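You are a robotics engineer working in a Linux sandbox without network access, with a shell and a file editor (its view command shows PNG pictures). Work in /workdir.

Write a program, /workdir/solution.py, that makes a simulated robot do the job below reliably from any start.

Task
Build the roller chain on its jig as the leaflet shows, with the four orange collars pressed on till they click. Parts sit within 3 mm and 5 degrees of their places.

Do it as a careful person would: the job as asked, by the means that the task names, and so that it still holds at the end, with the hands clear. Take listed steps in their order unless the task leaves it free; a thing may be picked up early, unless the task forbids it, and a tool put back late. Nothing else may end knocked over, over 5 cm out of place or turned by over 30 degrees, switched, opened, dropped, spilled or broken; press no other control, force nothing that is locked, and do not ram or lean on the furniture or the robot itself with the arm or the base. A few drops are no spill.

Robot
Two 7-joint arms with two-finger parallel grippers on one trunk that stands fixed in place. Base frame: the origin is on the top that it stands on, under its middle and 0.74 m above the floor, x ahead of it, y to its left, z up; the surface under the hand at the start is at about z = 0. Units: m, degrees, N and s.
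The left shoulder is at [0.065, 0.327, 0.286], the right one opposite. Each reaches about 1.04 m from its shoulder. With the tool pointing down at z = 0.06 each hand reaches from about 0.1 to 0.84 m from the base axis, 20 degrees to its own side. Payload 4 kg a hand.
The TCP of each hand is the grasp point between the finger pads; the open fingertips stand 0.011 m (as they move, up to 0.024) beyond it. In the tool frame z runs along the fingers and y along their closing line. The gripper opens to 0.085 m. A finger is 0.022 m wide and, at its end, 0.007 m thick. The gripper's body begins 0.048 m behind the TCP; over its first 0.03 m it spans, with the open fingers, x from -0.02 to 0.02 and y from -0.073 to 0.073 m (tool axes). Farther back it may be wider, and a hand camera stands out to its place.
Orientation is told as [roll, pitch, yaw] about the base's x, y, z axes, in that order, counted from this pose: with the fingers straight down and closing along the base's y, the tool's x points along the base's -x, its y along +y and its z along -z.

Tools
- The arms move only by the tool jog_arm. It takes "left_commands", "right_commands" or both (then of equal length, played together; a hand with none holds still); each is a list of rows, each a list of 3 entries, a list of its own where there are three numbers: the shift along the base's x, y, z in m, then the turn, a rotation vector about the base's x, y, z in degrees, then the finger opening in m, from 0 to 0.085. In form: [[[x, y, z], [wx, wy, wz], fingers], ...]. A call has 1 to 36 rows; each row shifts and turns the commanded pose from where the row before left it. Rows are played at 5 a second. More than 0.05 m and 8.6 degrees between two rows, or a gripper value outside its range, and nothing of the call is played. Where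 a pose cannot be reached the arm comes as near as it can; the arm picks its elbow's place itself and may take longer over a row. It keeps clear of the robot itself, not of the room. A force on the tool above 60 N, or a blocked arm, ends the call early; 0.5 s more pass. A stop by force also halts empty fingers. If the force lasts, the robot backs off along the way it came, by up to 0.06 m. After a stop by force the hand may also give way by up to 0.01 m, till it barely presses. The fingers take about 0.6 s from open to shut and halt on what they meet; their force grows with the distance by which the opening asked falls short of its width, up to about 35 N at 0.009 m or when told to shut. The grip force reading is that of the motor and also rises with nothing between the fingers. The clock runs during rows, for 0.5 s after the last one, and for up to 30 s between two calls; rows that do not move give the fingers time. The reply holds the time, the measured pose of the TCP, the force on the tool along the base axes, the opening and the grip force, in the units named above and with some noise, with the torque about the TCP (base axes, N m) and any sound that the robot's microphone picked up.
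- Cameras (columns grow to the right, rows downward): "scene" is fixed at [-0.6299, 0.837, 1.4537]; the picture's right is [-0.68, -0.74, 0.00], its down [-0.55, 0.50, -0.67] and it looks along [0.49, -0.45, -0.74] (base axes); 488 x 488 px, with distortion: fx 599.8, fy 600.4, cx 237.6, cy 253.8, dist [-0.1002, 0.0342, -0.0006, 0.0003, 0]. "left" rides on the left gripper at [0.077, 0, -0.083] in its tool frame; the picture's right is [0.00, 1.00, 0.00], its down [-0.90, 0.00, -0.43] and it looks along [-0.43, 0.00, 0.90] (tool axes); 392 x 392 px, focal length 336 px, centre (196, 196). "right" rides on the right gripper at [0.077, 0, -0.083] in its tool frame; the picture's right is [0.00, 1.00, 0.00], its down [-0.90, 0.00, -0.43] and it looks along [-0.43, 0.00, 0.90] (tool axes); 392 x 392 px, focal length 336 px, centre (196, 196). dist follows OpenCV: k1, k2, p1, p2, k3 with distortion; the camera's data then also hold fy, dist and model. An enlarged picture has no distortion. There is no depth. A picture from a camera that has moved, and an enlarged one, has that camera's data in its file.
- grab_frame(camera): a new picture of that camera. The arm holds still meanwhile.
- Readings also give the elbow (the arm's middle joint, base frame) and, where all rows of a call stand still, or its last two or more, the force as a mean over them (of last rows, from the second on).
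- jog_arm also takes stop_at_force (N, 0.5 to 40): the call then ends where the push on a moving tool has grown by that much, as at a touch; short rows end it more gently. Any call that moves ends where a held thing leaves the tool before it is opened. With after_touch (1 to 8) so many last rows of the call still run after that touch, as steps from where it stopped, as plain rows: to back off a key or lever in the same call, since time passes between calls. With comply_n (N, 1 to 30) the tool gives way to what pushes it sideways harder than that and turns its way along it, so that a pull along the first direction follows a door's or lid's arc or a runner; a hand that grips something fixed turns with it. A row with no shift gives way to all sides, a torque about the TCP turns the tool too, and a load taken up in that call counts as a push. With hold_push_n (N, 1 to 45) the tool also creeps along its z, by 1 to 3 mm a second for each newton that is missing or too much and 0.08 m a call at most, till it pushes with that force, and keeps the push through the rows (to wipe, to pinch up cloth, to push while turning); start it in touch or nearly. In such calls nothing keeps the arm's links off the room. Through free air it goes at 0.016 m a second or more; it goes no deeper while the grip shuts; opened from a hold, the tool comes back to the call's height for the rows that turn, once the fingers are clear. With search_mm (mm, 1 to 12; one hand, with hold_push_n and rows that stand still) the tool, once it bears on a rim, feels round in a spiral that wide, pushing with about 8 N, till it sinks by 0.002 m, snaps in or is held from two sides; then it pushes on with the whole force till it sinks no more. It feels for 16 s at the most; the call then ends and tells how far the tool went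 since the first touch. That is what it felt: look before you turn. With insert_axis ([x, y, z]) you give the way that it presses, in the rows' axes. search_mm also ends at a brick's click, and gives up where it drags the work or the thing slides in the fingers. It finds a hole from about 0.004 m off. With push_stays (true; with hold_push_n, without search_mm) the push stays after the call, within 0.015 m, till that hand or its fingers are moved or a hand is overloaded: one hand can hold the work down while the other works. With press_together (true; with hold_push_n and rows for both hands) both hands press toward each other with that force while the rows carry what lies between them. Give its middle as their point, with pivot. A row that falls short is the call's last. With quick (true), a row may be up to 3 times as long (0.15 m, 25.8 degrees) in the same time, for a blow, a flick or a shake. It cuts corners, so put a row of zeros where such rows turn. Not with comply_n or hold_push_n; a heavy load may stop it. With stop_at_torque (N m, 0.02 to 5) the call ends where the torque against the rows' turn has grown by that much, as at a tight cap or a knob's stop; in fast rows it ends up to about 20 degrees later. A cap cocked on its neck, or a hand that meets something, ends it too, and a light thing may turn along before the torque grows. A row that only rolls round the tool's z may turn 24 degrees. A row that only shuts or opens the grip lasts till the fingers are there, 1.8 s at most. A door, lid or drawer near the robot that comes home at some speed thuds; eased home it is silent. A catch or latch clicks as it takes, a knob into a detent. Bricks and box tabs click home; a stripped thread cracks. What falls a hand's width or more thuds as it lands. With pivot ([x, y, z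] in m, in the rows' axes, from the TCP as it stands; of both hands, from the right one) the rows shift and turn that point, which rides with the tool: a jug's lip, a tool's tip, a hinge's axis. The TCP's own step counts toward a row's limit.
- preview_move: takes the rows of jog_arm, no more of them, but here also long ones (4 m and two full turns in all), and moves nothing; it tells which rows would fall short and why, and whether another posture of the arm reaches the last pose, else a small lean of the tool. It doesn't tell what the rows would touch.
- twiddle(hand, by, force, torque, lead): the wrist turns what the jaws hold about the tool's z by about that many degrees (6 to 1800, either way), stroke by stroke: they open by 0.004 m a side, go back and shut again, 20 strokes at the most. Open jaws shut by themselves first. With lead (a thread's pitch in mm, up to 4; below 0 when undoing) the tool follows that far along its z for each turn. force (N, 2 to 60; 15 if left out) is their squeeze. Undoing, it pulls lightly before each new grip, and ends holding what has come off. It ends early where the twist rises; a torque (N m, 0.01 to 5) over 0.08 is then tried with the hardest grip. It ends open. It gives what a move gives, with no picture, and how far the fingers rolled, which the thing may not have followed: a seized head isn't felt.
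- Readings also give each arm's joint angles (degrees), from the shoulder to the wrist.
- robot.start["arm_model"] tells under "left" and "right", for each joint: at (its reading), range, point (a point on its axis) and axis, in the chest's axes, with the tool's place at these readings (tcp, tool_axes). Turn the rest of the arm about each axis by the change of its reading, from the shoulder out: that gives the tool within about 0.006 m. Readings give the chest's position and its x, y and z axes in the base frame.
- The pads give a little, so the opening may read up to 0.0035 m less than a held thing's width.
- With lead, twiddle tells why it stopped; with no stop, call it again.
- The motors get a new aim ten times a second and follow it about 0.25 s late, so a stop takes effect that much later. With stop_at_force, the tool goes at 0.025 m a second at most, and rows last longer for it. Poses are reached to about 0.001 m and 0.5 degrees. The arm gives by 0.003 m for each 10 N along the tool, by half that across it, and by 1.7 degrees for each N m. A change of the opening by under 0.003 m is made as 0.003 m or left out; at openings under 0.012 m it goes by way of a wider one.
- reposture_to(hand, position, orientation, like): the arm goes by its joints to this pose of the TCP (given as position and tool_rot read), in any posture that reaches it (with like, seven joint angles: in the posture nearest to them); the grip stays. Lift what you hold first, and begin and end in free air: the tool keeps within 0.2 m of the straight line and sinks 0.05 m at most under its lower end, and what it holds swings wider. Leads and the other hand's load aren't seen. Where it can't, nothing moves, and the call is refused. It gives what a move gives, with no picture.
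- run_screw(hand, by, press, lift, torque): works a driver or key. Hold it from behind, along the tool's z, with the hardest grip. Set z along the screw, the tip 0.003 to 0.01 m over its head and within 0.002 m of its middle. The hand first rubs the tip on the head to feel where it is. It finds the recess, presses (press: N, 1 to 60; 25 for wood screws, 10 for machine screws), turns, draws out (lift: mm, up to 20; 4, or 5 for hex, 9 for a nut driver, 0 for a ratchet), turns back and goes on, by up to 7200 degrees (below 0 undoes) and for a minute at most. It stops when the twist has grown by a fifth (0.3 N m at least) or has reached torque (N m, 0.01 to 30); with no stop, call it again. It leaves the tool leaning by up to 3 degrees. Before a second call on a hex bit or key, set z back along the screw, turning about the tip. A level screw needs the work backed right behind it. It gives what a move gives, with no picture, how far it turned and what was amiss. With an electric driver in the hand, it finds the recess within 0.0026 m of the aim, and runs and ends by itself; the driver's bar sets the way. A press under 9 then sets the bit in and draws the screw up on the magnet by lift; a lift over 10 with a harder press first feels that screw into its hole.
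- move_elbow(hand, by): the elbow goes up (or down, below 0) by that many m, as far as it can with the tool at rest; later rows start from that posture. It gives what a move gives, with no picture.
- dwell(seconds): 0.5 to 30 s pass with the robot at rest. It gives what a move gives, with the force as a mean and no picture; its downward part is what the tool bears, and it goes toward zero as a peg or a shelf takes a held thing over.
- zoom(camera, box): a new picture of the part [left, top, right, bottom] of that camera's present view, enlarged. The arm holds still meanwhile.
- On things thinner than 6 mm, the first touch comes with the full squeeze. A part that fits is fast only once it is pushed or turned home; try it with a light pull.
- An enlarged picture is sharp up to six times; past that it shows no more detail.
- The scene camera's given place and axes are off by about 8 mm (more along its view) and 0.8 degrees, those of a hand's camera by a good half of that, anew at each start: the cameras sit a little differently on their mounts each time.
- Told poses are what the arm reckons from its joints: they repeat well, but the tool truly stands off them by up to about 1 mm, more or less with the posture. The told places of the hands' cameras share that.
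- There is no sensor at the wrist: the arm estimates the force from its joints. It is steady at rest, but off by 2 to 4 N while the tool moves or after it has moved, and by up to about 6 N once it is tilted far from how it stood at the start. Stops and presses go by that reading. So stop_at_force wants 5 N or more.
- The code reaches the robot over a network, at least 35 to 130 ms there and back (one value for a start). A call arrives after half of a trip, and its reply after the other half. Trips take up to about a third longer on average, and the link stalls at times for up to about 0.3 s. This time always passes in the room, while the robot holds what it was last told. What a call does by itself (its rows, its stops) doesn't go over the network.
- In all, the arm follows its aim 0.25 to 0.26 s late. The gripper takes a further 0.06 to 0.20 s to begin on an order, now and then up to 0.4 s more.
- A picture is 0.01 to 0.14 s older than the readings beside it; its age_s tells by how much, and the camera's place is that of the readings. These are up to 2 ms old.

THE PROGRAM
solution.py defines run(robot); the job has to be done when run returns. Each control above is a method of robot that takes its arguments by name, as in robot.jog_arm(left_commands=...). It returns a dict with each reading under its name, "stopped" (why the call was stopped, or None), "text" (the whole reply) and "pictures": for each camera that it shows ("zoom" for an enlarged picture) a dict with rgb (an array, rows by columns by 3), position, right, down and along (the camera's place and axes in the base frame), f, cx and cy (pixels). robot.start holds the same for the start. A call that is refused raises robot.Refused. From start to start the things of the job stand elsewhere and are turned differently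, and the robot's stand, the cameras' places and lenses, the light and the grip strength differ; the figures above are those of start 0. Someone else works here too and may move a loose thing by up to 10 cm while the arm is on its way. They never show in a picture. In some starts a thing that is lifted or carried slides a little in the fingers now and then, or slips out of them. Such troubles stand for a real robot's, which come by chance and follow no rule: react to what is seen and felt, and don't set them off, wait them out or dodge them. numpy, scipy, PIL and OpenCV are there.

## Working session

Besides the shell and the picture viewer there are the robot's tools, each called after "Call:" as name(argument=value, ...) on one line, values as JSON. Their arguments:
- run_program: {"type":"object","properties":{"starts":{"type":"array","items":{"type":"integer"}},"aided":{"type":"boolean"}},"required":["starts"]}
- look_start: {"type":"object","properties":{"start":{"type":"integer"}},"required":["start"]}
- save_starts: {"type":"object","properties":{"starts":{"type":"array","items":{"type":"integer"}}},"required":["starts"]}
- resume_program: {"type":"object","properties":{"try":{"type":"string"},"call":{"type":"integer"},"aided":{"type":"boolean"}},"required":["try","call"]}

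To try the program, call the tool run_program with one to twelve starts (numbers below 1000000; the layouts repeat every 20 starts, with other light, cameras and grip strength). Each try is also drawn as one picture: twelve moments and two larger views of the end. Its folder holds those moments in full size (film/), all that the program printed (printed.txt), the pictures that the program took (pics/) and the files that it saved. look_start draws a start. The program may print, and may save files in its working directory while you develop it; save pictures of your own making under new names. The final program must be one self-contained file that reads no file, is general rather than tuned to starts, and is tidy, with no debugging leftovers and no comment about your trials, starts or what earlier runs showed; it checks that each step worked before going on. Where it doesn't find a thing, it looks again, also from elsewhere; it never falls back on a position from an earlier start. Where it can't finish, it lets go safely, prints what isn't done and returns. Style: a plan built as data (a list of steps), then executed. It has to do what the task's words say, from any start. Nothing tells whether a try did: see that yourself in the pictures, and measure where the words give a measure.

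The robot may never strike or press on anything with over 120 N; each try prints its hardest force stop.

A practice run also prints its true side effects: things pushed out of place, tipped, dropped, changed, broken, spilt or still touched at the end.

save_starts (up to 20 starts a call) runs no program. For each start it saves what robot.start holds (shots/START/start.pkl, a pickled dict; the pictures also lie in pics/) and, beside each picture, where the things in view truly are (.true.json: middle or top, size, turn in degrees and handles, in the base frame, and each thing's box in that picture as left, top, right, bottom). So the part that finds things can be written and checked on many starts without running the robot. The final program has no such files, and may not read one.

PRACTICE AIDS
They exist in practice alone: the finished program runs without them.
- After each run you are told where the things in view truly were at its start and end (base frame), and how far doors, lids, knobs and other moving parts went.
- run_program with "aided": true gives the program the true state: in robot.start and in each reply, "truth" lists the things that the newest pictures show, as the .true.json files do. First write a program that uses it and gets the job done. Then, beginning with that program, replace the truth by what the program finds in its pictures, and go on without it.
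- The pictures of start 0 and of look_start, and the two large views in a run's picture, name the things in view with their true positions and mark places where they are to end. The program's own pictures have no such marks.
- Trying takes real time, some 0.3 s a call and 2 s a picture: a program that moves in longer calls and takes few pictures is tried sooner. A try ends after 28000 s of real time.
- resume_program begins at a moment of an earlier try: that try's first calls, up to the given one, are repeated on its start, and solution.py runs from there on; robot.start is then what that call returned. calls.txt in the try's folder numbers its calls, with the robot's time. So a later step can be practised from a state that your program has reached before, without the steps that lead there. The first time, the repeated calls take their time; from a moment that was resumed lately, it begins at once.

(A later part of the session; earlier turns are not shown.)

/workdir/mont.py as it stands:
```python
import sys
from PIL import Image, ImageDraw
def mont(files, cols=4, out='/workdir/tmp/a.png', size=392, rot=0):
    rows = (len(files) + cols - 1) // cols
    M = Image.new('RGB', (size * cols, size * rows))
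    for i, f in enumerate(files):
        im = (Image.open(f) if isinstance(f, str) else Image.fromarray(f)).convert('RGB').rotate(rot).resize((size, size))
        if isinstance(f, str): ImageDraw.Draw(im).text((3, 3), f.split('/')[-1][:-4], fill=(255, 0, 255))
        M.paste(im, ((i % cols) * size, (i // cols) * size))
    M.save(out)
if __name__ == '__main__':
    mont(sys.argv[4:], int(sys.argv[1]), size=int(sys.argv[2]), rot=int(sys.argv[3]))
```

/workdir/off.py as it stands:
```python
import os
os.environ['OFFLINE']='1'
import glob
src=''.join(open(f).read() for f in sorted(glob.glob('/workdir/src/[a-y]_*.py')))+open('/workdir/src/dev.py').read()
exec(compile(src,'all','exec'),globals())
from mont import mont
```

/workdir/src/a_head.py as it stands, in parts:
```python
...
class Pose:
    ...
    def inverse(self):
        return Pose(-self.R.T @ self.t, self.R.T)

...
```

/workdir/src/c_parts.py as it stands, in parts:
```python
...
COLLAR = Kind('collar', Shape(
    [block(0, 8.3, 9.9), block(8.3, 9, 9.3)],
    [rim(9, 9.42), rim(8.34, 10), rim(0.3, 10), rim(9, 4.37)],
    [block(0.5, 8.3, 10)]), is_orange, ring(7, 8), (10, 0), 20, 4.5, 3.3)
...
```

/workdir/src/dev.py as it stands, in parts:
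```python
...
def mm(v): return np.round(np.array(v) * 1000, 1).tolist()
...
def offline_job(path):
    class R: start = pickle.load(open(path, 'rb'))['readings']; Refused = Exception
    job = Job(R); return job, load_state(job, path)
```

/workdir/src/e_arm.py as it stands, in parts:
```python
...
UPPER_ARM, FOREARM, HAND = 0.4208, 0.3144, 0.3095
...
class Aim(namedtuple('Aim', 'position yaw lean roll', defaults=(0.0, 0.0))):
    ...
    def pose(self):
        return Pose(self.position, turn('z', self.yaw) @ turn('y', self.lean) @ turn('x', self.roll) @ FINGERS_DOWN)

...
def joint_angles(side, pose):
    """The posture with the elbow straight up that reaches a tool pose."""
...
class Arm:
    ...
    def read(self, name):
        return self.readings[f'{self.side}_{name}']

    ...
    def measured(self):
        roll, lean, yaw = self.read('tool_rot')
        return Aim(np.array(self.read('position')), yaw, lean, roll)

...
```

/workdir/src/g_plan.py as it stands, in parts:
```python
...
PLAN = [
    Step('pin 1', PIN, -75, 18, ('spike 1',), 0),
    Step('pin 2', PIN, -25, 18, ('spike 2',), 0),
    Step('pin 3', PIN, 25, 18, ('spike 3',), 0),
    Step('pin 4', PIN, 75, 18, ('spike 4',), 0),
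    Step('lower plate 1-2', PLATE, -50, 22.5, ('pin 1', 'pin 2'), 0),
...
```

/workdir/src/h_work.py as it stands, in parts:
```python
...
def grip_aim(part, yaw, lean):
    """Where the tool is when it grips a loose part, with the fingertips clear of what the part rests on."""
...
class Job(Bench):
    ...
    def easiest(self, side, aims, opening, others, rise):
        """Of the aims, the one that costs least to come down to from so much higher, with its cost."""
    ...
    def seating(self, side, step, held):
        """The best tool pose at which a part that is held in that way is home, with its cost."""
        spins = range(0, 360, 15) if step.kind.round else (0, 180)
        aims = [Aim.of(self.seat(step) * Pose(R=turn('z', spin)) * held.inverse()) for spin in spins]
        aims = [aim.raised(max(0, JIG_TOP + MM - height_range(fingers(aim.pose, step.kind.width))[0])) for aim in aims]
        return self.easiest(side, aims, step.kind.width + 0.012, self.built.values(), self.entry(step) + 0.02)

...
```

Call:
run_program(starts=[21,23,26,28,30,33,35,39], aided=true)

```text
start 21: the program ran to its end; ended at 171 s after 82 calls; force stops 0; side effects: none; picture: runs/018_start21/film.png
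truly, at the start (base frame, m): chain jig middle [0.27, 0.32, 0.019], turned -90.0 degrees; chain pin middle [0.236, 0.75, 0.034], turned -106.0 degrees; chain pin middle [0.221, 0.7, 0.034], turned -36.0 degrees; chain pin middle [0.207, 0.65, 0.034], turned 34.0 degrees; chain pin middle [0.192, 0.6, 0.034], turned 104.0 degrees; carrier peg middle [0.281, 0.691, 0.04], turned 74.0 degrees; carrier peg middle [0.262, 0.624, 0.04], turned 74.0 degrees; outer plate middle [0.234, 0.054, 0.022], turned -99.0 degrees; outer plate middle [0.217, -0.057, 0.022], turned -99.0 degrees; outer plate middle [0.293, 0.045, 0.022], turned -99.0 degrees; outer plate middle [0.276, -0.066, 0.022], turned -99.0 degrees; inner link middle [0.377, 0.059, 0.015], turned -81.0 degrees; inner link middle [0.405, -0.093, 0.015], turned -101.0 degrees; inner link middle [0.492, 0.039, 0.015], turned -113.0 degrees; snap collar middle [0.183, 0.765, 0.015], turned 74.0 degrees; snap collar middle [0.168, 0.715, 0.015], turned 74.0 degrees
truly, at the end (base frame, m): chain jig middle [0.27, 0.32, 0.019], turned -90.0 degrees; chain pin middle [0.236, 0.75, 0.034], turned -106.0 degrees; chain pin middle [0.221, 0.7, 0.034], turned -36.0 degrees; chain pin middle [0.207, 0.65, 0.034], turned 34.0 degrees; chain pin middle [0.192, 0.6, 0.034], turned 104.0 degrees; carrier peg middle [0.281, 0.691, 0.04], turned 74.0 degrees; carrier peg middle [0.262, 0.624, 0.04], turned 74.0 degrees; outer plate middle [0.234, 0.054, 0.022], turned -99.0 degrees; outer plate middle [0.217, -0.057, 0.022], turned -99.0 degrees; outer plate middle [0.293, 0.045, 0.022], turned -99.0 degrees; outer plate middle [0.276, -0.066, 0.022], turned -99.0 degrees; inner link middle [0.377, 0.059, 0.015], turned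 -81.0 degrees; inner link middle [0.405, -0.093, 0.015], turned -101.0 degrees; snap collar middle [0.183, 0.765, 0.015], turned 74.0 degrees; snap collar middle [0.168, 0.715, 0.015], turned 74.0 degrees; snap collar middle [0.154, 0.665, 0.015], turned 74.0 degrees
pin 1: the left arm does not reach its place
pin 1: the left arm does not reach its place
pin 1: the left arm does not reach its place
pin 1: the left arm does not reach its place
TROUBLE pin 1 could not be put in place

start 23: the program ran to its end; ended at 742 s after 390 calls; force stops 0; side effects: none; picture: runs/018_start23/film.png
truly, at the start (base frame, m): chain jig middle [0.27, 0.02, 0.019], turned -90.0 degrees; chain pin middle [0.245, 0.454, 0.034], turned -67.0 degrees; chain pin middle [0.265, 0.406, 0.034], turned 3.0 degrees; chain pin middle [0.285, 0.358, 0.034], turned 73.0 degrees; chain pin middle [0.305, 0.31, 0.034], turned 143.0 degrees; carrier peg middle [0.317, 0.437, 0.04], turned 113.0 degrees; carrier peg middle [0.344, 0.373, 0.04], turned 113.0 degrees; outer plate middle [0.184, -0.226, 0.022], turned -101.0 degrees; outer plate middle [0.163, -0.336, 0.022], turned -101.0 degrees; outer plate middle [0.243, -0.237, 0.022], turned -101.0 degrees; outer plate middle [0.222, -0.347, 0.022], turned -101.0 degrees; inner link middle [0.357, -0.225, 0.015], turned -106.0 degrees; inner link middle [0.522, -0.23, 0.015], turned -73.0 degrees; inner link middle [0.395, -0.342, 0.015], turned -60.0 degrees; snap collar middle [0.194, 0.432, 0.015], turned 113.0 degrees; snap collar middle [0.214, 0.384, 0.015], turned 113.0 degrees
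truly, at the end (base frame, m): chain jig middle [0.27, 0.02, 0.019], turned -90.0 degrees; carrier peg middle [0.27, 0.095, 0.075], turned 114.0 degrees; carrier peg middle [0.27, -0.055, 0.075], turned 114.0 degrees; outer plate middle [0.27, 0.07, 0.025], turned -90.0 degrees; outer plate middle [0.27, 0.07, 0.059], turned -90.0 degrees; outer plate middle [0.27, -0.03, 0.059], turned -90.0 degrees; inner link middle [0.27, 0.12, 0.042], turned 91.0 degrees; inner link middle [0.27, -0.08, 0.042], turned -90.0 degrees; snap collar middle [0.27, 0.095, 0.067], turned 149.0 degrees; setting ring middle [0.37, -0.605, 0.009], turned -115.0 degrees; setting ring middle [0.27, -0.62, 0.009], turned -65.0 degrees; setting ring middle [0.35, -0.51, 0.009], turned -40.0 degrees; setting ring middle [0.26, -0.53, 0.009], turned -140.0 degrees; setting ring middle [0.39, -0.69, 0.009], turned -90.0 degrees; pin board middle [0.275, 0.382, 0.018], turned -67.0 degrees; stock tub middle [0.6, 0.475, 0.03], turned -94.0 degrees
inner link 4-B: the right arm was stopped: stopped in row 4 (right hand): the held thing left the tool; the commanded pose is now the measured one

start 26: the program ran to its end; ended at 617 s after 340 calls; force stops 0; side effects: none; picture: runs/018_start26/film.png
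truly, at the start (base frame, m): chain jig middle [0.27, 0.32, 0.019], turned -90.0 degrees; chain pin middle [0.248, 0.706, 0.034], turned -111.0 degrees; chain pin middle [0.229, 0.657, 0.034], turned -41.0 degrees; chain pin middle [0.211, 0.608, 0.034], turned 29.0 degrees; chain pin middle [0.192, 0.56, 0.034], turned 99.0 degrees; carrier peg middle [0.288, 0.644, 0.04], turned 69.0 degrees; carrier peg middle [0.263, 0.579, 0.04], turned 69.0 degrees; outer plate middle [0.268, 0.013, 0.022], turned -90.0 degrees; outer plate middle [0.268, -0.099, 0.022], turned -90.0 degrees; outer plate middle [0.328, 0.013, 0.022], turned -90.0 degrees; outer plate middle [0.328, -0.099, 0.022], turned -90.0 degrees; inner link middle [0.395, 0.152, 0.015], turned -84.0 degrees; inner link middle [0.424, -0.088, 0.015], turned -117.0 degrees; inner link middle [0.481, 0.018, 0.015], turned -105.0 degrees; snap collar middle [0.197, 0.725, 0.015], turned 69.0 degrees; snap collar middle [0.178, 0.677, 0.015], turned 69.0 degrees
truly, at the end (base frame, m): chain jig middle [0.27, 0.32, 0.019], turned -90.0 degrees; chain pin middle [0.27, 0.395, 0.042], turned 171.0 degrees; chain pin middle [0.27, 0.345, 0.042], turned -43.0 degrees; chain pin middle [0.27, 0.295, 0.042], turned 15.0 degrees; chain pin middle [0.27, 0.245, 0.042], turned 51.0 degrees; carrier peg middle [0.288, 0.644, 0.04], turned 69.0 degrees; carrier peg middle [0.263, 0.579, 0.04], turned 69.0 degrees; outer plate middle [0.27, 0.27, 0.025], turned -90.0 degrees; outer plate middle [0.27, 0.27, 0.059], turned 90.0 degrees; outer plate middle [0.27, 0.37, 0.025], turned 90.0 degrees; outer plate middle [0.27, 0.37, 0.059], turned -90.0 degrees; inner link middle [0.27, 0.32, 0.042], turned 90.0 degrees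; inner link middle [0.27, 0.22, 0.042], turned -90.0 degrees; inner link middle [0.27, 0.42, 0.042], turned -90.0 degrees; snap collar middle [0.196, 0.725, 0.015], turned 69.0 degrees; snap collar middle [0.27, 0.395, 0.067], turned 97.0 degrees
collar 2: no collar is known that an arm can take
collar 2: no collar is known that an arm can take
collar 2: no collar is known that an arm can take
collar 2: no collar is known that an arm can take
TROUBLE collar 2 could not be put in place

start 28: the program ran to its end; ended at 676 s after 396 calls; force stops 0; side effects: none; picture: runs/018_start28/film.png
truly, at the start (base frame, m): chain jig middle [0.27, 0.32, 0.019], turned -90.0 degrees; chain pin middle [0.279, 0.708, 0.034], turned -122.0 degrees; chain pin middle [0.251, 0.663, 0.034], turned -52.0 degrees; chain pin middle [0.224, 0.619, 0.034], turned 18.0 degrees; chain pin middle [0.196, 0.575, 0.034], turned 88.0 degrees; carrier peg middle [0.307, 0.639, 0.04], turned 58.0 degrees; carrier peg middle [0.27, 0.58, 0.04], turned 58.0 degrees; outer plate middle [0.129, 0.051, 0.022], turned -57.0 degrees; outer plate middle [0.19, -0.042, 0.022], turned -57.0 degrees; outer plate middle [0.179, 0.084, 0.022], turned -57.0 degrees; outer plate middle [0.24, -0.009, 0.022], turned -57.0 degrees; inner link middle [0.381, 0.092, 0.015], turned -72.0 degrees; inner link middle [0.381, -0.054, 0.015], turned -92.0 degrees; inner link middle [0.494, 0.021, 0.015], turned -70.0 degrees; snap collar middle [0.232, 0.737, 0.015], turned 58.0 degrees; snap collar middle [0.205, 0.693, 0.015], turned 58.0 degrees
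truly, at the end (base frame, m): chain jig middle [0.27, 0.32, 0.019], turned -90.0 degrees; chain pin middle [0.27, 0.245, 0.042], turned 128.0 degrees; chain pin middle [0.27, 0.345, 0.042], turned -63.0 degrees; chain pin middle [0.27, 0.295, 0.042], turned -69.0 degrees; chain pin middle [0.27, 0.395, 0.042], turned 12.0 degrees; carrier peg middle [0.307, 0.639, 0.04], turned 58.0 degrees; carrier peg middle [0.27, 0.58, 0.04], turned 58.0 degrees; outer plate middle [0.27, 0.27, 0.025], turned 90.0 degrees; inner link middle [0.27, 0.22, 0.042], turned 90.0 degrees; inner link middle [0.27, 0.32, 0.042], turned 90.0 degrees; snap collar middle [0.232, 0.737, 0.015], turned 58.0 degrees; snap collar middle [0.27, 0.395, 0.067], turned 118.0 degrees; snap collar middle [0.27, 0.345, 0.067], turned -16.0 degrees; snap collar middle [0.15, 0.604, 0.015], turned 58.0 degrees; leaflet middle [0.564, 0.344, 0.133], turned -95.0 degrees; setting ring middle [0.39, -0.39, 0.009], turned -90.0 degrees
pin 3: the left arm was stopped: stopped in row 12 (left hand): the held thing left the tool; the commanded pose is now the measured one
collar 2: no collar is known that an arm can take
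collar 3: no collar is known that an arm can take
collar 3: no collar is known that an arm can take
collar 3: no collar is known that an arm can take
collar 3: no collar is known that an arm can take
TROUBLE collar 3 could not be put in place

start 30: the program ran to its end; ended at 783 s after 382 calls; force stops 0; side effects: ch collar0 is still touched; picture: runs/018_start30/film.png
truly, at the start (base frame, m): chain jig middle [0.27, 0.12, 0.019], turned -90.0 degrees; chain pin middle [0.235, 0.507, 0.034], turned -53.0 degrees; chain pin middle [0.267, 0.466, 0.034], turned 17.0 degrees; chain pin middle [0.298, 0.424, 0.034], turned 87.0 degrees; chain pin middle [0.33, 0.383, 0.034], turned 157.0 degrees; carrier peg middle [0.309, 0.509, 0.04], turned 127.0 degrees; carrier peg middle [0.351, 0.453, 0.04], turned 127.0 degrees; outer plate middle [0.112, -0.048, 0.022], turned -81.0 degrees; outer plate middle [0.128, -0.159, 0.022], turned -81.0 degrees; outer plate middle [0.171, -0.039, 0.022], turned -81.0 degrees; outer plate middle [0.188, -0.15, 0.022], turned -81.0 degrees; inner link middle [0.414, -0.082, 0.015], turned -91.0 degrees; inner link middle [0.32, -0.209, 0.015], turned -87.0 degrees; inner link middle [0.391, -0.199, 0.015], turned -80.0 degrees; snap collar middle [0.191, 0.474, 0.015], turned 127.0 degrees; snap collar middle [0.223, 0.432, 0.015], turned 127.0 degrees
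truly, at the end (base frame, m): chain jig middle [0.27, 0.12, 0.019], turned -90.0 degrees; chain pin middle [0.27, 0.045, 0.042], turned 25.0 degrees; chain pin middle [0.27, 0.195, 0.042], turned 113.0 degrees; carrier peg middle [0.309, 0.509, 0.04], turned 127.0 degrees; carrier peg middle [0.351, 0.453, 0.04], turned 127.0 degrees; outer plate middle [0.27, 0.07, 0.059], turned -90.0 degrees; outer plate middle [0.27, 0.17, 0.059], turned -90.0 degrees; outer plate middle [0.27, 0.07, 0.025], turned -90.0 degrees; inner link middle [0.27, 0.02, 0.042], turned -90.0 degrees; inner link middle [0.27, 0.12, 0.042], turned -90.0 degrees; snap collar middle [0.27, 0.045, 0.099], turned 179.0 degrees; snap collar middle [0.27, 0.095, 0.067], turned -175.0 degrees; snap collar middle [0.27, 0.145, 0.067], turned 127.0 degrees; plate rest middle [0.15, -0.099, 0.01], turned -81.0 degrees; leaflet middle [0.553, 0.119, 0.133], turned -87.0 degrees; setting ring middle [0.39, -0.59, 0.009], turned -90.0 degrees
collar 3: the left arm was stopped: stopped in row 7 (left hand): the held thing left the tool; the commanded pose is now the measured one
collar 4: the collar did not go home
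collar 4: the collar did not go home
collar 4: the collar did not go home
collar 4: the collar did not go home
TROUBLE collar 4 could not be put in place

start 33: the program ran to its end; ended at 757 s after 388 calls; force stops 0; side effects: none; picture: runs/018_start33/film.png
truly, at the start (base frame, m): chain jig middle [0.27, 0.02, 0.019], turned -90.0 degrees; chain pin middle [0.325, 0.456, 0.034], turned -119.0 degrees; chain pin middle [0.299, 0.41, 0.034], turned -49.0 degrees; chain pin middle [0.274, 0.365, 0.034], turned 21.0 degrees; chain pin middle [0.248, 0.32, 0.034], turned 91.0 degrees; carrier peg middle [0.356, 0.389, 0.04], turned 61.0 degrees; carrier peg middle [0.322, 0.328, 0.04], turned 61.0 degrees; outer plate middle [0.209, -0.245, 0.022], turned -100.0 degrees; outer plate middle [0.189, -0.355, 0.022], turned -100.0 degrees; outer plate middle [0.268, -0.255, 0.022], turned -100.0 degrees; outer plate middle [0.249, -0.366, 0.022], turned -100.0 degrees; inner link middle [0.358, -0.215, 0.015], turned -113.0 degrees; inner link middle [0.368, -0.368, 0.015], turned -73.0 degrees; inner link middle [0.495, -0.253, 0.015], turned -108.0 degrees; snap collar middle [0.277, 0.483, 0.015], turned 61.0 degrees; snap collar middle [0.251, 0.437, 0.015], turned 61.0 degrees
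truly, at the end (base frame, m): chain jig middle [0.27, 0.02, 0.019], turned -90.0 degrees; carrier peg middle [0.27, -0.055, 0.075], turned 63.0 degrees; carrier peg middle [0.27, 0.095, 0.075], turned 57.0 degrees; outer plate middle [0.27, 0.07, 0.025], turned -90.0 degrees; outer plate middle [0.27, 0.07, 0.059], turned 90.0 degrees; outer plate middle [0.27, -0.03, 0.025], turned -90.0 degrees; outer plate middle [0.27, -0.03, 0.059], turned -90.0 degrees; inner link middle [0.27, 0.12, 0.042], turned -90.0 degrees; inner link middle [0.27, -0.08, 0.042], turned -90.0 degrees; snap collar middle [0.27, 0.095, 0.067], turned 111.0 degrees; setting ring middle [0.37, -0.605, 0.009], turned -115.0 degrees; setting ring middle [0.27, -0.62, 0.009], turned -65.0 degrees; setting ring middle [0.35, -0.51, 0.009], turned -40.0 degrees; setting ring middle [0.26, -0.53, 0.009], turned -140.0 degrees; setting ring middle [0.39, -0.69, 0.009], turned -90.0 degrees; pin board middle [0.286, 0.388, 0.018], turned -119.0 degrees
inner link 2-3: the inner link is not where it was

start 35: the program ran to its end; ended at 753 s after 375 calls; force stops 0; side effects: none; picture: runs/018_start35/film.png
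truly, at the start (base frame, m): chain jig middle [0.22, 0.07, 0.019], turned -90.0 degrees; chain pin middle [0.286, 0.465, 0.034], turned -83.0 degrees; chain pin middle [0.292, 0.414, 0.034], turned -13.0 degrees; chain pin middle [0.298, 0.362, 0.034], turned 57.0 degrees; chain pin middle [0.304, 0.31, 0.034], turned 127.0 degrees; carrier peg middle [0.351, 0.429, 0.04], turned 97.0 degrees; carrier peg middle [0.359, 0.36, 0.04], turned 97.0 degrees; outer plate middle [0.167, -0.233, 0.022], turned -71.0 degrees; outer plate middle [0.203, -0.339, 0.022], turned -71.0 degrees; inner link middle [0.348, -0.108, 0.015], turned -93.0 degrees; inner link middle [0.333, -0.34, 0.015], turned -94.0 degrees; inner link middle [0.423, -0.26, 0.015], turned -89.0 degrees; leaflet middle [0.54, 0.031, 0.133], turned -86.0 degrees; pin board middle [0.295, 0.388, 0.018], turned -83.0 degrees; stock tub middle [0.55, 0.525, 0.03], turned -94.0 degrees; plate rest middle [0.214, -0.276, 0.01], turned -71.0 degrees
truly, at the end (base frame, m): chain jig middle [0.22, 0.07, 0.019], turned -90.0 degrees; carrier peg middle [0.22, -0.005, 0.075], turned 95.0 degrees; outer plate middle [0.22, 0.12, 0.059], turned 90.0 degrees; outer plate middle [0.22, 0.02, 0.059], turned 90.0 degrees; outer plate middle [0.22, 0.02, 0.025], turned -90.0 degrees; inner link middle [0.22, 0.07, 0.042], turned -90.0 degrees; inner link middle [0.22, -0.03, 0.042], turned -90.0 degrees; snap collar middle [0.22, -0.005, 0.067], turned 30.0 degrees; setting ring middle [0.32, -0.555, 0.009], turned -115.0 degrees; setting ring middle [0.34, -0.64, 0.009], turned -90.0 degrees; setting ring middle [0.22, -0.57, 0.009], turned -65.0 degrees; setting ring middle [0.3, -0.46, 0.009], turned -40.0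 degrees; setting ring middle [0.21, -0.48, 0.009], turned -140.0 degrees; pin board middle [0.295, 0.388, 0.018], turned -83.0 degrees; stock tub middle [0.55, 0.525, 0.03], turned -94.0 degrees; stock tub middle [0.55, -0.675, 0.03], turned -87.0 degrees

start 39: the program ran to its end; ended at 732 s after 373 calls; force stops 0; side effects: none; picture: runs/018_start39/film.png
truly, at the start (base frame, m): chain jig middle [0.27, 0.32, 0.019], turned -90.0 degrees; chain pin middle [0.208, 0.718, 0.034], turned -75.0 degrees; chain pin middle [0.222, 0.668, 0.034], turned -5.0 degrees; chain pin middle [0.236, 0.618, 0.034], turned 65.0 degrees; chain pin middle [0.25, 0.568, 0.034], turned 135.0 degrees; carrier peg middle [0.278, 0.693, 0.04], turned 105.0 degrees; carrier peg middle [0.296, 0.625, 0.04], turned 105.0 degrees; outer plate middle [0.198, 0.041, 0.022], turned -112.0 degrees; outer plate middle [0.157, -0.063, 0.022], turned -112.0 degrees; outer plate middle [0.254, 0.019, 0.022], turned -112.0 degrees; outer plate middle [0.213, -0.085, 0.022], turned -112.0 degrees; inner link middle [0.437, 0.154, 0.015], turned -98.0 degrees; inner link middle [0.365, -0.105, 0.015], turned -121.0 degrees; inner link middle [0.36, 0.045, 0.015], turned -119.0 degrees; snap collar middle [0.155, 0.704, 0.015], turned 105.0 degrees; snap collar middle [0.169, 0.654, 0.015], turned 105.0 degrees
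truly, at the end (base frame, m): chain jig middle [0.27, 0.32, 0.019], turned -90.0 degrees; chain pin middle [0.27, 0.345, 0.042], turned -77.0 degrees; chain pin middle [0.27, 0.295, 0.042], turned -17.0 degrees; chain pin middle [0.27, 0.245, 0.042], turned 53.0 degrees; carrier peg middle [0.27, 0.396, 0.075], turned 107.0 degrees; carrier peg middle [0.27, 0.245, 0.075], turned 79.0 degrees; outer plate middle [0.27, 0.37, 0.025], turned 90.0 degrees; outer plate middle [0.27, 0.27, 0.059], turned 90.0 degrees; outer plate middle [0.27, 0.27, 0.025], turned -90.0 degrees; outer plate middle [0.27, 0.37, 0.059], turned -90.0 degrees; inner link middle [0.27, 0.22, 0.042], turned -90.0 degrees; inner link middle [0.27, 0.32, 0.042], turned 90.0 degrees; inner link middle [0.27, 0.42, 0.042], turned -90.0 degrees; snap collar middle [0.27, 0.395, 0.067], turned 33.0 degrees; snap collar middle [0.27, 0.345, 0.067], turned 106.0 degrees; snap collar middle [0.27, 0.295, 0.067], turned 74.0 degrees
```

```bash
cd /workdir; awk 'NR%3==2{print $3}' tmp/mem.txt | sort -n | tail -1; for s in 21 23 26 28 30 33 35 39; do echo "== $s"; tail -1 runs/018_start$s/log.txt; done; echo; sed -n '/STEP pin 1/,$p' runs/018_start21/log.txt | cut -c1-200 | head -12; for s in 23 28 30 33; do echo "== $s"; grep -B4 -A12 -m1 RETRY runs/018_start$s/log.txt | cut -c1-230; done
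```

```text
1669
== 21
[c82   v33   171.1] rss 240 cpu 71.930158658
== 23
[c390  v142  742.5] rss 236 cpu 94.738964074
== 26
[c340  v145  616.7] rss 241 cpu 83.119850511
== 28
[c396  v173  676.2] rss 241 cpu 93.912235243
== 30
[c382  v139  783.1] rss 241 cpu 101.348671247
== 33
[c388  v142  756.9] rss 236 cpu 103.363114518
== 35
[c375  v136  752.9] rss 236 cpu 102.256714881
== 39
[c373  v135  731.6] rss 241 cpu 104.077649

[c62   v33   116.5] STEP pin 1 67
[c62   v33   116.5]   grasp 10.7 left <[192.1, 601.3, 53.7] y-90.0 l-6.0 r0.0>
[c63   v33   148.5]    > jog_arm None | left hand out of reach, approached as far as the arm can: row 4 (row 4: joint 1 at its end (1 is at the shoulder); short by 0.019 m and 1.0 degrees) [232.4, 513
[c63   v33   148.5]    miss 96.8 <[232.4, 513.4, 101.0] y-90.0 l-2.9 r-0.1> <[192.1, 601.3, 95.9] y-90.0 l-6.0 r0.0>
[c64   v33   149.3]    > jog_arm None | left hand out of reach, approached as far as the arm can: row 1 (row 1: joint 1 at its end (1 is at the shoulder); short by 0.032 m and 1.0 degrees) [232.4, 513
[c64   v33   149.3]    miss 96.8 <[232.4, 513.4, 101.0] y-90.1 l-2.8 r-0.1> <[192.1, 601.3, 95.9] y-90.0 l-6.0 r0.0>
[c65   v33   150.1]    > jog_arm None | left hand out of reach, approached as far as the arm can: row 1 (row 1: joint 1 at its end (1 is at the shoulder); short by 0.032 m and 1.0 degrees) [232.4, 513
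[c65   v33   150.1]    miss 96.8 <[232.4, 513.4, 101.0] y-90.1 l-2.8 r-0.1> <[192.1, 601.3, 95.9] y-90.0 l-6.0 r0.0>
[c65   v33   150.1]   RETRY the left arm does not reach its place
[c67   v33   152.6]   grasp 10.7 left <[206.5, 651.4, 53.7] y-90.0 l-6.0 r0.0>
[c68   v33   154.9]    > jog_arm None | left hand out of reach, approached as far as the arm can: row 2 (row 2: joint 1 at its end (1 is at the shoulder); short by 0.031 m and 1.0 degrees) [232.9, 517
[c68   v33   154.9]    miss 136.3 <[232.9, 517.7, 107.6] y-90.1 l-2.8 r-0.1> <[206.5, 651.4, 108.0] y-90.0 l-6.0 r0.0>
== 23
[c214  v84   425.3]    pinpoint [357.4, -224.8, 0.1] 74.0 0.83 err[0.4, 0.1, 0.6] tilt 0
[c216  v84   430.8]    gripped 27.4 42.8 [-0.1, -1.2, -0.8] miss [0.1, 0.3, 0.0]
[c217  v84   432.9]   seating 0.6 <[270.3, 120.2, 52.2] y-89.4 l-0.3 r-0.1>
[c218  v84   434.1]    > jog_arm stopped in row 4 (right hand): the held thing left the tool; the commanded pose is now the measured one |  [354.6, -195.7, 110.0]
[c218  v84   434.1]   RETRY the right arm was stopped: stopped in row 4 (right hand): the held thing left the tool; the commanded pose is now the measured one
[c221  v84   437.9]   search inner link ('right', np.float64(0.3546), np.float64(-0.1957))
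[c226  v88   441.1]    found inner link [352.7, -221.2, 1.3] 68 0.89 err[-0.2, 0.7, 1.7] tilt 0
[c226  v88   441.1]   grasp 7.8 right <[352.8, -221.3, 26.7] y67.9 l0.0 r0.0>
[c228  v89   452.8]    pinpoint [353.0, -221.5, 0.3] 68.0 0.79 err[0.1, 0.5, 0.7] tilt 0
[c230  v90   454.4]    pinpoint [353.3, -221.7, 0.1] 68.0 0.8 err[0.3, 0.3, 0.5] tilt 0
[c232  v90   459.6]    gripped 27.4 42.8 [0.9, -1.3, 0.8] miss [-1.1, 0.1, 0.2]
[c233  v90   461.8]   seating 2.3 <[271.3, 120.2, 52.3] y-89.4 l-0.3 r-0.3>
[c235  v91   469.2]    held 0.82 214 moved [-0.1, 0.9, 0.2] [ 0.3 -0.1  0.1] err[-0.6, 0.2, 0.5] tilt 0
[c236  v92   469.2]    support pin 4 0.89 150 [75.0, 0.1, 66.2] 0.2
[c236  v92   469.2]    support post B 0.91 114 [125.3, 0.3, 39.2] 0.2
[c238  v93   472.0]    held 0.76 216 moved [0.0, 0.1, -0.1] [0.1 0.2 0. ] err[-0.6, 0.2, 0.2] tilt 0
[c239  v93   473.9]    start [-0.1, -0.6, 42.8] [-0.9, -1.4, -0.7]
== 28
[c102  v47   213.5]    pinpoint [278.5, 707.6, 9.5] -4.6 0.88 err[-0.6, -0.4, -0.5] tilt 0
[c104  v47   218.8]    gripped 11.9 34.9 [-0.7, 0.2, 0.6] miss [0.1, 0.5, -0.1]
[c105  v47   221.0]   seating 6.3 <[271.7, 295.4, 61.8] y169.9 l-8.8 r0.1>
[c106  v47   223.9]    > jog_arm stopped in row 12 (left hand): the held thing left the tool; the commanded pose is now the measured one |  [275.0, 443.1, 127.5]
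[c106  v47   223.9]   RETRY the left arm was stopped: stopped in row 12 (left hand): the held thing left the tool; the commanded pose is now the measured one
[c109  v47   227.5]   search pin ('left', np.float64(0.275), np.float64(0.4431))
[c114  v51   232.3]    found pin [223.4, 620.8, 9.6] 0 0.77 err[-0.6, 1.8, -0.4] tilt 0
[c114  v51   232.3]    found pin [274.2, 499.1, -0.4] 0 0.74 err[-0.8, 1.1, -0.4] tilt 0
[c114  v51   232.3]   grasp 12.8 left <[223.4, 622.4, 53.5] y-90.0 l-9.0 r0.0>
[c116  v52   238.4]    pinpoint [223.8, 619.4, 9.9] -0.8 0.88 err[-0.2, 0.4, -0.1] tilt 0
[c118  v53   239.9]    pinpoint [223.8, 619.4, 9.9] -1.7 0.89 err[-0.1, 0.4, -0.1] tilt 0
[c120  v53   245.2]    gripped 11.9 34.8 [-0.2, 0.6, 0.2] miss [-0.8, -0.0, 0.2]
[c121  v53   247.4]   seating 7.0 <[271.5, 296.0, 62.1] y-177.9 l-9.1 r0.0>
[c123  v54   251.7]    held 0.8 162 moved [-0.3, -0.7, 0.5] [-0.2  0.4  0. ] err[-0.5, 0.3, 0.0] tilt 0
[c124  v55   251.7]    support spike 3 0.9 62 [25.1, 0.1, 35.2] 0.0
[c126  v56   254.4]    held 0.81 161 moved [0.0, 0.0, -0.1] [ 0.1 -0.  -0. ] err[-0.1, -0.3, -0.5] tilt 1
[c127  v56   256.3]    start [0.0, -0.4, 21.6] [-0.7, -0.5, -0.2]
== 30
[c308  v114  648.8]    pinpoint [191.2, 473.2, 10.5] 0.1 0.92 err[0.2, 0.2, 0.0] tilt 0
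[c310  v115  651.0]    pinpoint [191.5, 472.8, 10.4] 0.3 0.91 err[0.5, -0.2, -0.1] tilt 0
[c312  v115  655.6]    gripped 20.0 26.4 [0.2, -0.6, 1.2] miss [0.5, 0.2, -0.1]
[c313  v115  657.3]    > jog_arm stopped in row 7 (left hand): the held thing left the tool; the commanded pose is now the measured one |  [194.9, 475.8, 65.6]
[c313  v115  657.3]   RETRY the left arm was stopped: stopped in row 7 (left hand): the held thing left the tool; the commanded pose is now the measured one
[c316  v115  662.9]   search collar ('left', np.float64(0.1949), np.float64(0.4758))
[c321  v119  666.6]    found collar [222.2, 430.9, 9.4] 0 0.81 err[-0.8, -1.1, -1.1] tilt 0
[c321  v119  666.6]    found collar [193.3, 453.2, 10.1] 0 0.77 err[-0.7, -0.8, -0.4] tilt 180
[c321  v119  666.6]   grasp 23.1 left <[227.5, 430.9, 37.2] y-180.0 l-15.0 r0.0>
[c323  v120  675.7]    pinpoint [222.7, 431.7, 10.3] -0.3 0.89 err[-0.3, -0.3, -0.2] tilt 0
[c325  v121  677.8]    pinpoint [222.5, 431.7, 10.2] -0.6 0.88 err[-0.5, -0.3, -0.3] tilt 0
[c327  v121  682.3]    gripped 20.0 26.7 [0.7, 0.2, -0.2] miss [-0.2, 0.3, 0.3]
[c328  v121  684.6]   seating 12.3 <[272.1, 100.9, 90.6] y-119.2 l-14.9 r-0.3>
[c330  v122  689.3]    held 0.9 145 moved [0.1, -0.3, -0.9] [ 3.5  0.1 -1. ] err[-0.1, -0.9, -0.5] tilt 4
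[c331  v123  689.3]    support pin 3 0.9 104 [25.4, -0.2, 65.9] 0.0
[c333  v124  691.7]    held 0.9 145 moved [0.1, -0.0, -0.1] [ 0.2  0.1 -0. ] err[-0.9, -0.1, -0.2] tilt 1
[c334  v124  693.7]    start [-0.1, -0.5, 6.9] [0.2, -0.3, 0.8]
== 33
[c194  v76   400.8] STEP inner link 2-3 73
[c194  v76   400.8]   grasp 4.7 right <[356.8, -215.8, 25.2] y-113.6 l0.0 r0.0>
[c196  v77   403.5]    pinpoint [357.3, -215.6, -0.5] 66.6 0.87 err[-0.7, -0.6, -0.1] tilt 0
[c198  v78   405.4]    pinpoint [357.4, -215.4, 0.8] 66.9 0.04 err[-24.6, 65.6, 1.3] tilt 0
[c198  v78   405.4]   RETRY the inner link is not where it was
[c200  v78   408.8]   search inner link ('right', np.float64(0.3574038705515228), np.float64(-0.21550034945476743))
[c205  v82   412.0]    found inner link [381.7, -281.4, 0.4] 79 0.81 err[-0.2, -0.4, 0.8] tilt 0
[c205  v82   412.0]    found inner link [367.0, -368.9, -0.6] 108 0.79 err[-1.1, -0.9, -0.2] tilt 0
[c205  v82   412.0]   grasp 4.0 right <[381.8, -281.4, 25.8] y-101.0 l0.0 r0.0>
[c207  v83   420.8]    pinpoint [382.1, -280.9, -0.3] 79.1 0.85 err[0.1, 0.1, 0.1] tilt 0
[c209  v84   422.4]    pinpoint [382.0, -280.7, -0.4] 79.1 0.84 err[-0.0, 0.3, 0.1] tilt 0
[c211  v84   427.7]    gripped 27.2 41.8 [1.4, -0.1, 3.1] miss [0.2, 0.4, 0.2]
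[c212  v84   429.9]   seating 0.4 <[270.1, 20.0, 52.3] y-89.7 l-0.1 r0.1>
[c214  v85   433.9]    held 0.8 205 moved [-0.0, 0.3, 0.8] [-0.6  0.2 -0.3] err[0.1, -0.1, -0.7] tilt 1
[c215  v86   433.9]    support pin 2 0.89 148 [-25.7, 0.1, 65.8] 0.1
[c215  v86   433.9]    support pin 3 0.85 148 [24.8, -0.1, 65.7] 0.3
[c217  v87   436.7]    held 0.79 205 moved [0.0, 0.0, -0.0] [0. 0. 0.] err[-0.1, -0.6, -0.2] tilt 0
```

```bash
cd /workdir; cat > t9.py <<'E'
exec(open('off.py').read())
import glob
for s in (21,23,26,28,30,33,35,39):
    fs=sorted(glob.glob(f'runs/018_start{s}/state_*.pkl'),key=lambda f:int(f.split('_')[-1][:-4]))
    print('==',s)
    worst=[]
    for f in fs:
        job,i=offline_job(f)
        a=job.arm; j=np.array(a.read('joint angles')); n=np.array(joint_angles(a.side,a.measured.pose))
        worst.append(f'{a.side[0]}{j[2]:.0f}')
        if s==21: print(i,a.side,a.measured,j,n.round(0),a.read('elbow'))
    print(*worst)
E
python3 t9.py; grep -E '>|miss |route' runs/018_start*/log.txt | grep -vE 'snap|gripped|grasp|seating|start21' | cut -c6-240 | head -40
```

```text
== 21
0 left <[271.5, 421.1, 106.2] y-90.4 l0.1 r-0.2> [-147.8  -55.5  -77.2  139.6  -57.7   71.7   16.5] [-23.  12.   0. 141.   0.  27. -67.] [0.351, 0.134, 0.5189]
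l-77
== 23
l14 l-22 l-28 l-28 l-35 l-56 r-58 r-71 r-66 r-149 r-142 r-145 r-124 r-124 l-38 l-40 l-31
== 26
l25 l2 l-4 l-13 l-23 l2 r-50 l-9 l-51 r-45 l-42 l-25 l120
== 28
l26 l5 l-1 l-30 l-35 l-22 r-149 l-26 l-65 r-67 l-94 l-130 l-53 l-62
== 30
l17 l-40 l-42 l-38 l-38 r-125 l-64 r-100 r-122 l-67 r-126 l-61 l-54 l-50 l-38
== 33
l15 l-3 l-16 r-112 l-4 l-28 r-54 r-65 r-63 r-59 r-52 r-36 l0 l-2 l-20 l-6 l-1
== 35
l18 l-19 l-21 l-22 l-24 r-37 r-40 r-40 r-43 r-50 r-51 r-53 r-36 l-21 l-4 l-20 l-30
== 39
l24 l4 l-2 l-11 l-20 l6 r-53 l-8 l-47 r-52 l-53 l-31 l-49 l-47 l-52 l-45 l-47
018_start23/log.txt:[c218  v84   434.1]    > jog_arm stopped in row 4 (right hand): the held thing left the tool; the commanded pose is now the measured one |  [354.6, -195.7, 110.0]
018_start28/log.txt:[c106  v47   223.9]    > jog_arm stopped in row 12 (left hand): the held thing left the tool; the commanded pose is now the measured one |  [275.0, 443.1, 127.5]
018_start28/log.txt:[c188  v75   378.7]    route 2 25.0
018_start28/log.txt:[c195  v77   393.9]    route 1 25.0
018_start30/log.txt:[c313  v115  657.3]    > jog_arm stopped in row 7 (left hand): the held thing left the tool; the commanded pose is now the measured one |  [194.9, 475.8, 65.6]
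018_start30/log.txt:[c353  v130  732.6]    > jog_arm stopped in row 17 (left hand): the force on the tool changed by as much as was asked; the commanded pose now lies on the |  [273.5, 49.3, 92.5]
018_start30/log.txt:[c362  v133  750.9]    > jog_arm stopped in row 24 (left hand): the force on the tool changed by as much as was asked; the commanded pose now lies on the |  [273.3, 38.6, 86.3]
018_start30/log.txt:[c371  v136  765.3]    > jog_arm stopped in row 19 (left hand): the force on the tool changed by as much as was asked; the commanded pose now lies on the |  [272.0, 39.4, 86.3]
018_start30/log.txt:[c380  v139  779.8]    > jog_arm stopped in row 17 (left hand): the force on the tool changed by as much as was asked; the commanded pose now lies on the |  [270.6, 39.9, 86.4]
018_start39/log.txt:[c216  v83   443.0]    route 10 25.0
```

```bash
cd /workdir; for s in 26 28 39; do echo == $s; grep -E 'STEP|grasp|seating|RETRY|found collar' runs/018_start$s/log.txt | sed -n '/STEP collar 1/,$p' | cut -c1-130 | head -24; done; grep 'found collar' runs/018_start26/log.txt | head -4
```

```text
== 26
[c264  v99   541.5] STEP collar 1 78
[c274  v107  551.2]   grasp 10.9 left <[179.2, 677.3, 36.2] y165.0 l-3.0 r0.0>
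[c281  v109  566.8]   seating 6.8 <[271.4, 396.2, 89.5] y-165.0 l-2.8 r0.1>
[c292  v113  584.8] STEP collar 2 81
[c297  v117  589.7]    found collar [140.4, 580.5, 9.4] 0 0.71 err[-55.6, -144.5, -1.1] tilt 0
[c297  v117  589.7]    found collar [159.0, 629.2, 9.4] 0 0.68 err[-37.0, -95.8, -1.1] tilt 0
[c302  v121  592.2]   RETRY no collar is known that an arm can take
[c314  v129  599.4]   RETRY no collar is known that an arm can take
[c326  v137  606.6]   RETRY no collar is known that an arm can take
[c338  v145  613.7]   RETRY no collar is known that an arm can take
== 28
[c280  v105  563.9] STEP collar 1 87
[c290  v113  570.0]   grasp 10.8 left <[205.1, 693.0, 36.1] y135.0 l-3.0 r0.0>
[c297  v115  585.2]   seating 7.9 <[270.8, 394.8, 88.8] y-165.0 l-3.2 r-0.1>
[c308  v119  602.8] STEP collar 2 90
[c313  v123  606.9]    found collar [148.6, 606.2, 9.7] 0 0.7 err[-83.4, -130.8, -0.8] tilt 0
[c318  v127  609.4]   RETRY no collar is known that an arm can take
[c325  v131  614.0]    found collar [176.7, 650.5, 9.6] 0 0.72 err[-55.3, -86.5, -0.9] tilt 0
[c325  v131  614.0]    found collar [149.1, 606.2, 9.6] 0 0.71 err[-82.9, -130.8, -0.9] tilt 0
[c330  v135  616.1]    found collar [176.3, 650.1, 9.3] 0 0.72 err[-55.7, -86.9, -1.2] tilt 0
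[c330  v135  616.1]   grasp 11.6 left <[176.3, 652.3, 36.2] y-90.0 l-6.0 r0.0>
[c337  v137  629.3]   seating 7.4 <[272.8, 345.5, 89.9] y-164.8 l-6.2 r0.2>
[c348  v141  646.6] STEP collar 3 93
[c358  v149  653.7]   RETRY no collar is known that an arm can take
[c370  v157  660.3]   RETRY no collar is known that an arm can take
[c382  v165  666.9]   RETRY no collar is known that an arm can take
[c394  v173  673.5]   RETRY no collar is known that an arm can take
== 39
[c264  v99   538.7] STEP collar 1 88
[c264  v99   538.7]   grasp 10.1 left <[153.3, 706.3, 36.5] y-90.0 l-3.0 r0.0>
[c271  v101  555.2]   seating 8.2 <[270.3, 395.6, 89.1] y-165.1 l-2.8 r0.0>
[c282  v105  572.6] STEP collar 2 92
[c282  v105  572.6]   grasp 11.0 left <[169.5, 655.6, 36.9] y-165.0 l-6.0 r0.0>
[c289  v107  586.5]   seating 7.1 <[271.6, 345.7, 89.6] y-165.3 l-6.3 r0.2>
[c300  v111  604.1] STEP collar 3 95
[c300  v111  604.1]   grasp 11.0 left <[183.4, 606.0, 36.5] y-150.0 l-6.0 r0.0>
[c307  v113  617.5]   seating 7.8 <[272.3, 295.9, 88.6] y179.9 l-6.2 r-0.1>
[c318  v117  634.6] STEP collar 4 98
[c318  v117  634.6]   grasp 11.8 left <[197.0, 556.3, 36.5] y-135.0 l-6.0 r0.0>
[c325  v119  647.5]   seating 6.6 <[271.7, 246.0, 89.4] y-164.8 l-6.4 r0.0>
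[c336  v123  664.9] STEP peg 1 100
[c336  v123  664.9]   grasp 6.3 left <[277.2, 694.4, 64.8] y-165.0 l-3.0 r0.0>
[c343  v125  679.3]   seating 4.1 <[270.1, 395.4, 100.6] y-163.2 l-3.2 r0.2>
[c354  v129  696.2] STEP peg 4 102
[c354  v129  696.2]   grasp 5.9 left <[295.8, 626.7, 65.0] y-165.0 l-3.0 r0.0>
[c361  v131  709.3]   seating 3.1 <[269.1, 244.8, 101.1] y169.2 l-3.0 r0.1>
[c62   v33   118.8]    found collar [140.9, 580.6, 9.8] 0 0.73 err[-37.1, -96.4, -0.7] tilt 0
[c62   v33   118.8]    found collar [159.6, 629.1, 9.7] 0 0.72 err[-18.4, -47.9, -0.8] tilt 0
[c62   v33   118.8]    found collar [178.1, 677.6, 9.8] 0 0.67 err[0.1, 0.6, -0.7] tilt 0
[c297  v117  589.7]    found collar [140.4, 580.5, 9.4] 0 0.71 err[-55.6, -144.5, -1.1] tilt 0
```

```bash
cd /workdir; cat > t9.py <<'E'
exec(open('off.py').read())
import glob
for s in (21,23,26,28,30,33,35,39):
    fs=sorted(glob.glob(f'runs/018_start{s}/state_*.pkl'),key=lambda f:int(f.split('_')[-1][:-4]))
    worst=[]
    for f in fs:
        job,i=offline_job(f)
        a=job.arm; j=np.array(a.read('joint angles')); n=np.array(joint_angles(a.side,a.measured.pose))
        ez=0.286+UPPER_ARM*math.cos(math.radians(n[1]))
        worst.append(f'{a.side[0]}{(ez-a.read("elbow")[2])*100:.0f}/{j[0]:.0f}')
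    print(s,*worst)
job,i=offline_job('runs/018_start26/state_292.pkl')
print([(p.kind.name,mm(p.pose.t)) for p in job.loose])
step=PLAN[i]
for part in job.loose:
    if part.kind is COLLAR:
        for lean in (0,-3,-6,-9,-15,-24):
            others=[o for o in job.loose+job.fixed if o is not part]
            c,aim=job.easiest('left',[grip_aim(part,y,lean) for y in range(0,360,15)],COLLAR.opening,others,0.06)
            print(mm(part.pose.t),lean,round(c,1),aim, aim and job.seating('left',step,aim.pose.inverse()*part.pose))
E
python3 t9.py
```

```text
21 l18/-148
23 l0/72 l1/44 l1/34 l1/26 l1/13 l6/24 r8/40 r8/3 r8/19 r2/-99 r3/-95 r2/-99 r4/-91 r4/-88 l2/9 l2/-1 l1/40
26 l0/-3 l-0/-15 l0/-10 l0/-4 l0/3 l0/-32 r5/53 l0/-36 l2/-11 r4/49 l1/-62 l0/7 l2/111
28 l0/-1 l-0/-13 l0/-5 l0/-17 l1/-8 l0/-53 r2/-99 l0/-52 l5/-19 r10/43 l8/-149 l3/-101 l2/-60 l3/-56
30 l0/68 l1/-1 l1/7 l1/16 l2/22 r6/-86 l6/8 r14/-83 r7/-85 l8/13 r6/-91 l8/26 l3/-14 l3/-6 l1/3
33 l0/72 l0/59 l0/43 r9/-82 l0/36 l1/40 r7/41 r6/5 r7/20 r7/33 r7/38 r3/60 l-0/59 l0/50 l1/36 l0/22 l-0/60
35 l0/79 l0/32 l0/36 l1/42 l1/44 r3/56 r3/47 r3/50 r3/40 r2/36 r4/22 r7/47 r3/51 l0/39 l0/46 l1/46 l0/24
39 l0/-3 l0/-14 l-0/-7 l0/-2 l0/4 l0/-30 r6/52 l0/-35 l3/-7 r6/46 l2/-70 l0/2 l1/-58 l1/-38 l2/-35 l1/-14 l1/-57
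[('peg', [288.5, 645.0, 12.7]), ('collar', [140.9, 580.6, 9.8]), ('peg', [263.6, 579.5, 12.8]), ('collar', [159.6, 629.1, 9.7])]
[140.9, 580.6, 9.8] 0 inf None None
[140.9, 580.6, 9.8] -3 6.6 <[141.5, 581.6, 36.2] y-120.0 l-3.0 r0.0> (np.float64(12.344419344671945), <[271.3, 344.8, 88.8] y-180.0 l-3.0 r-0.0>)
[140.9, 580.6, 9.8] -6 5.6 <[142.0, 582.5, 36.7] y-120.0 l-6.0 r0.0> (np.float64(6.949548587986471), <[272.3, 345.4, 89.3] y-165.0 l-6.0 r-0.0>)
[140.9, 580.6, 9.8] -9 6.3 <[143.2, 582.9, 37.1] y-135.0 l-9.0 r0.0> (np.float64(8.03376016016986), <[273.3, 345.6, 89.7] y-165.0 l-9.0 r0.0>)
[140.9, 580.6, 9.8] -15 9.8 <[146.1, 582.0, 37.7] y-165.0 l-15.0 r0.0> (np.float64(11.887366809871754), <[273.9, 341.0, 90.3] y135.0 l-15.0 r0.0>)
[140.9, 580.6, 9.8] -24 15.6 <[149.0, 582.8, 38.1] y-165.0 l-24.0 r0.0> (np.float64(17.67189785311551), <[274.4, 337.6, 90.7] y120.0 l-24.0 r0.0>)
[159.6, 629.1, 9.7] 0 3.1 <[159.6, 629.1, 35.6] y-165.0 l0.0 r0.0> (inf, None)
[159.6, 629.1, 9.7] -3 3.0 <[160.3, 629.9, 36.1] y-135.0 l-3.0 r0.0> (np.float64(12.320130948305978), <[271.3, 344.8, 88.8] y-180.0 l-3.0 r-0.0>)
[159.6, 629.1, 9.7] -6 4.1 <[161.4, 630.2, 36.6] y-150.0 l-6.0 r0.0> (np.float64(6.946902143830801), <[272.3, 345.4, 89.3] y-165.0 l-6.0 r-0.0>)
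[159.6, 629.1, 9.7] -9 5.9 <[162.7, 629.9, 37.0] y-165.0 l-9.0 r0.0> (np.float64(8.057390398000162), <[273.3, 345.6, 89.7] y-165.0 l-9.0 r0.0>)
[159.6, 629.1, 9.7] -15 9.8 <[164.7, 630.5, 37.6] y-165.0 l-15.0 r0.0> (np.float64(11.896680500952474), <[273.9, 341.0, 90.3] y135.0 l-15.0 r0.0>)
[159.6, 629.1, 9.7] -24 15.6 <[167.6, 631.3, 38.0] y-165.0 l-24.0 r0.0> (np.float64(17.67762415361923), <[274.4, 337.6, 90.7] y120.0 l-24.0 r0.0>)
```

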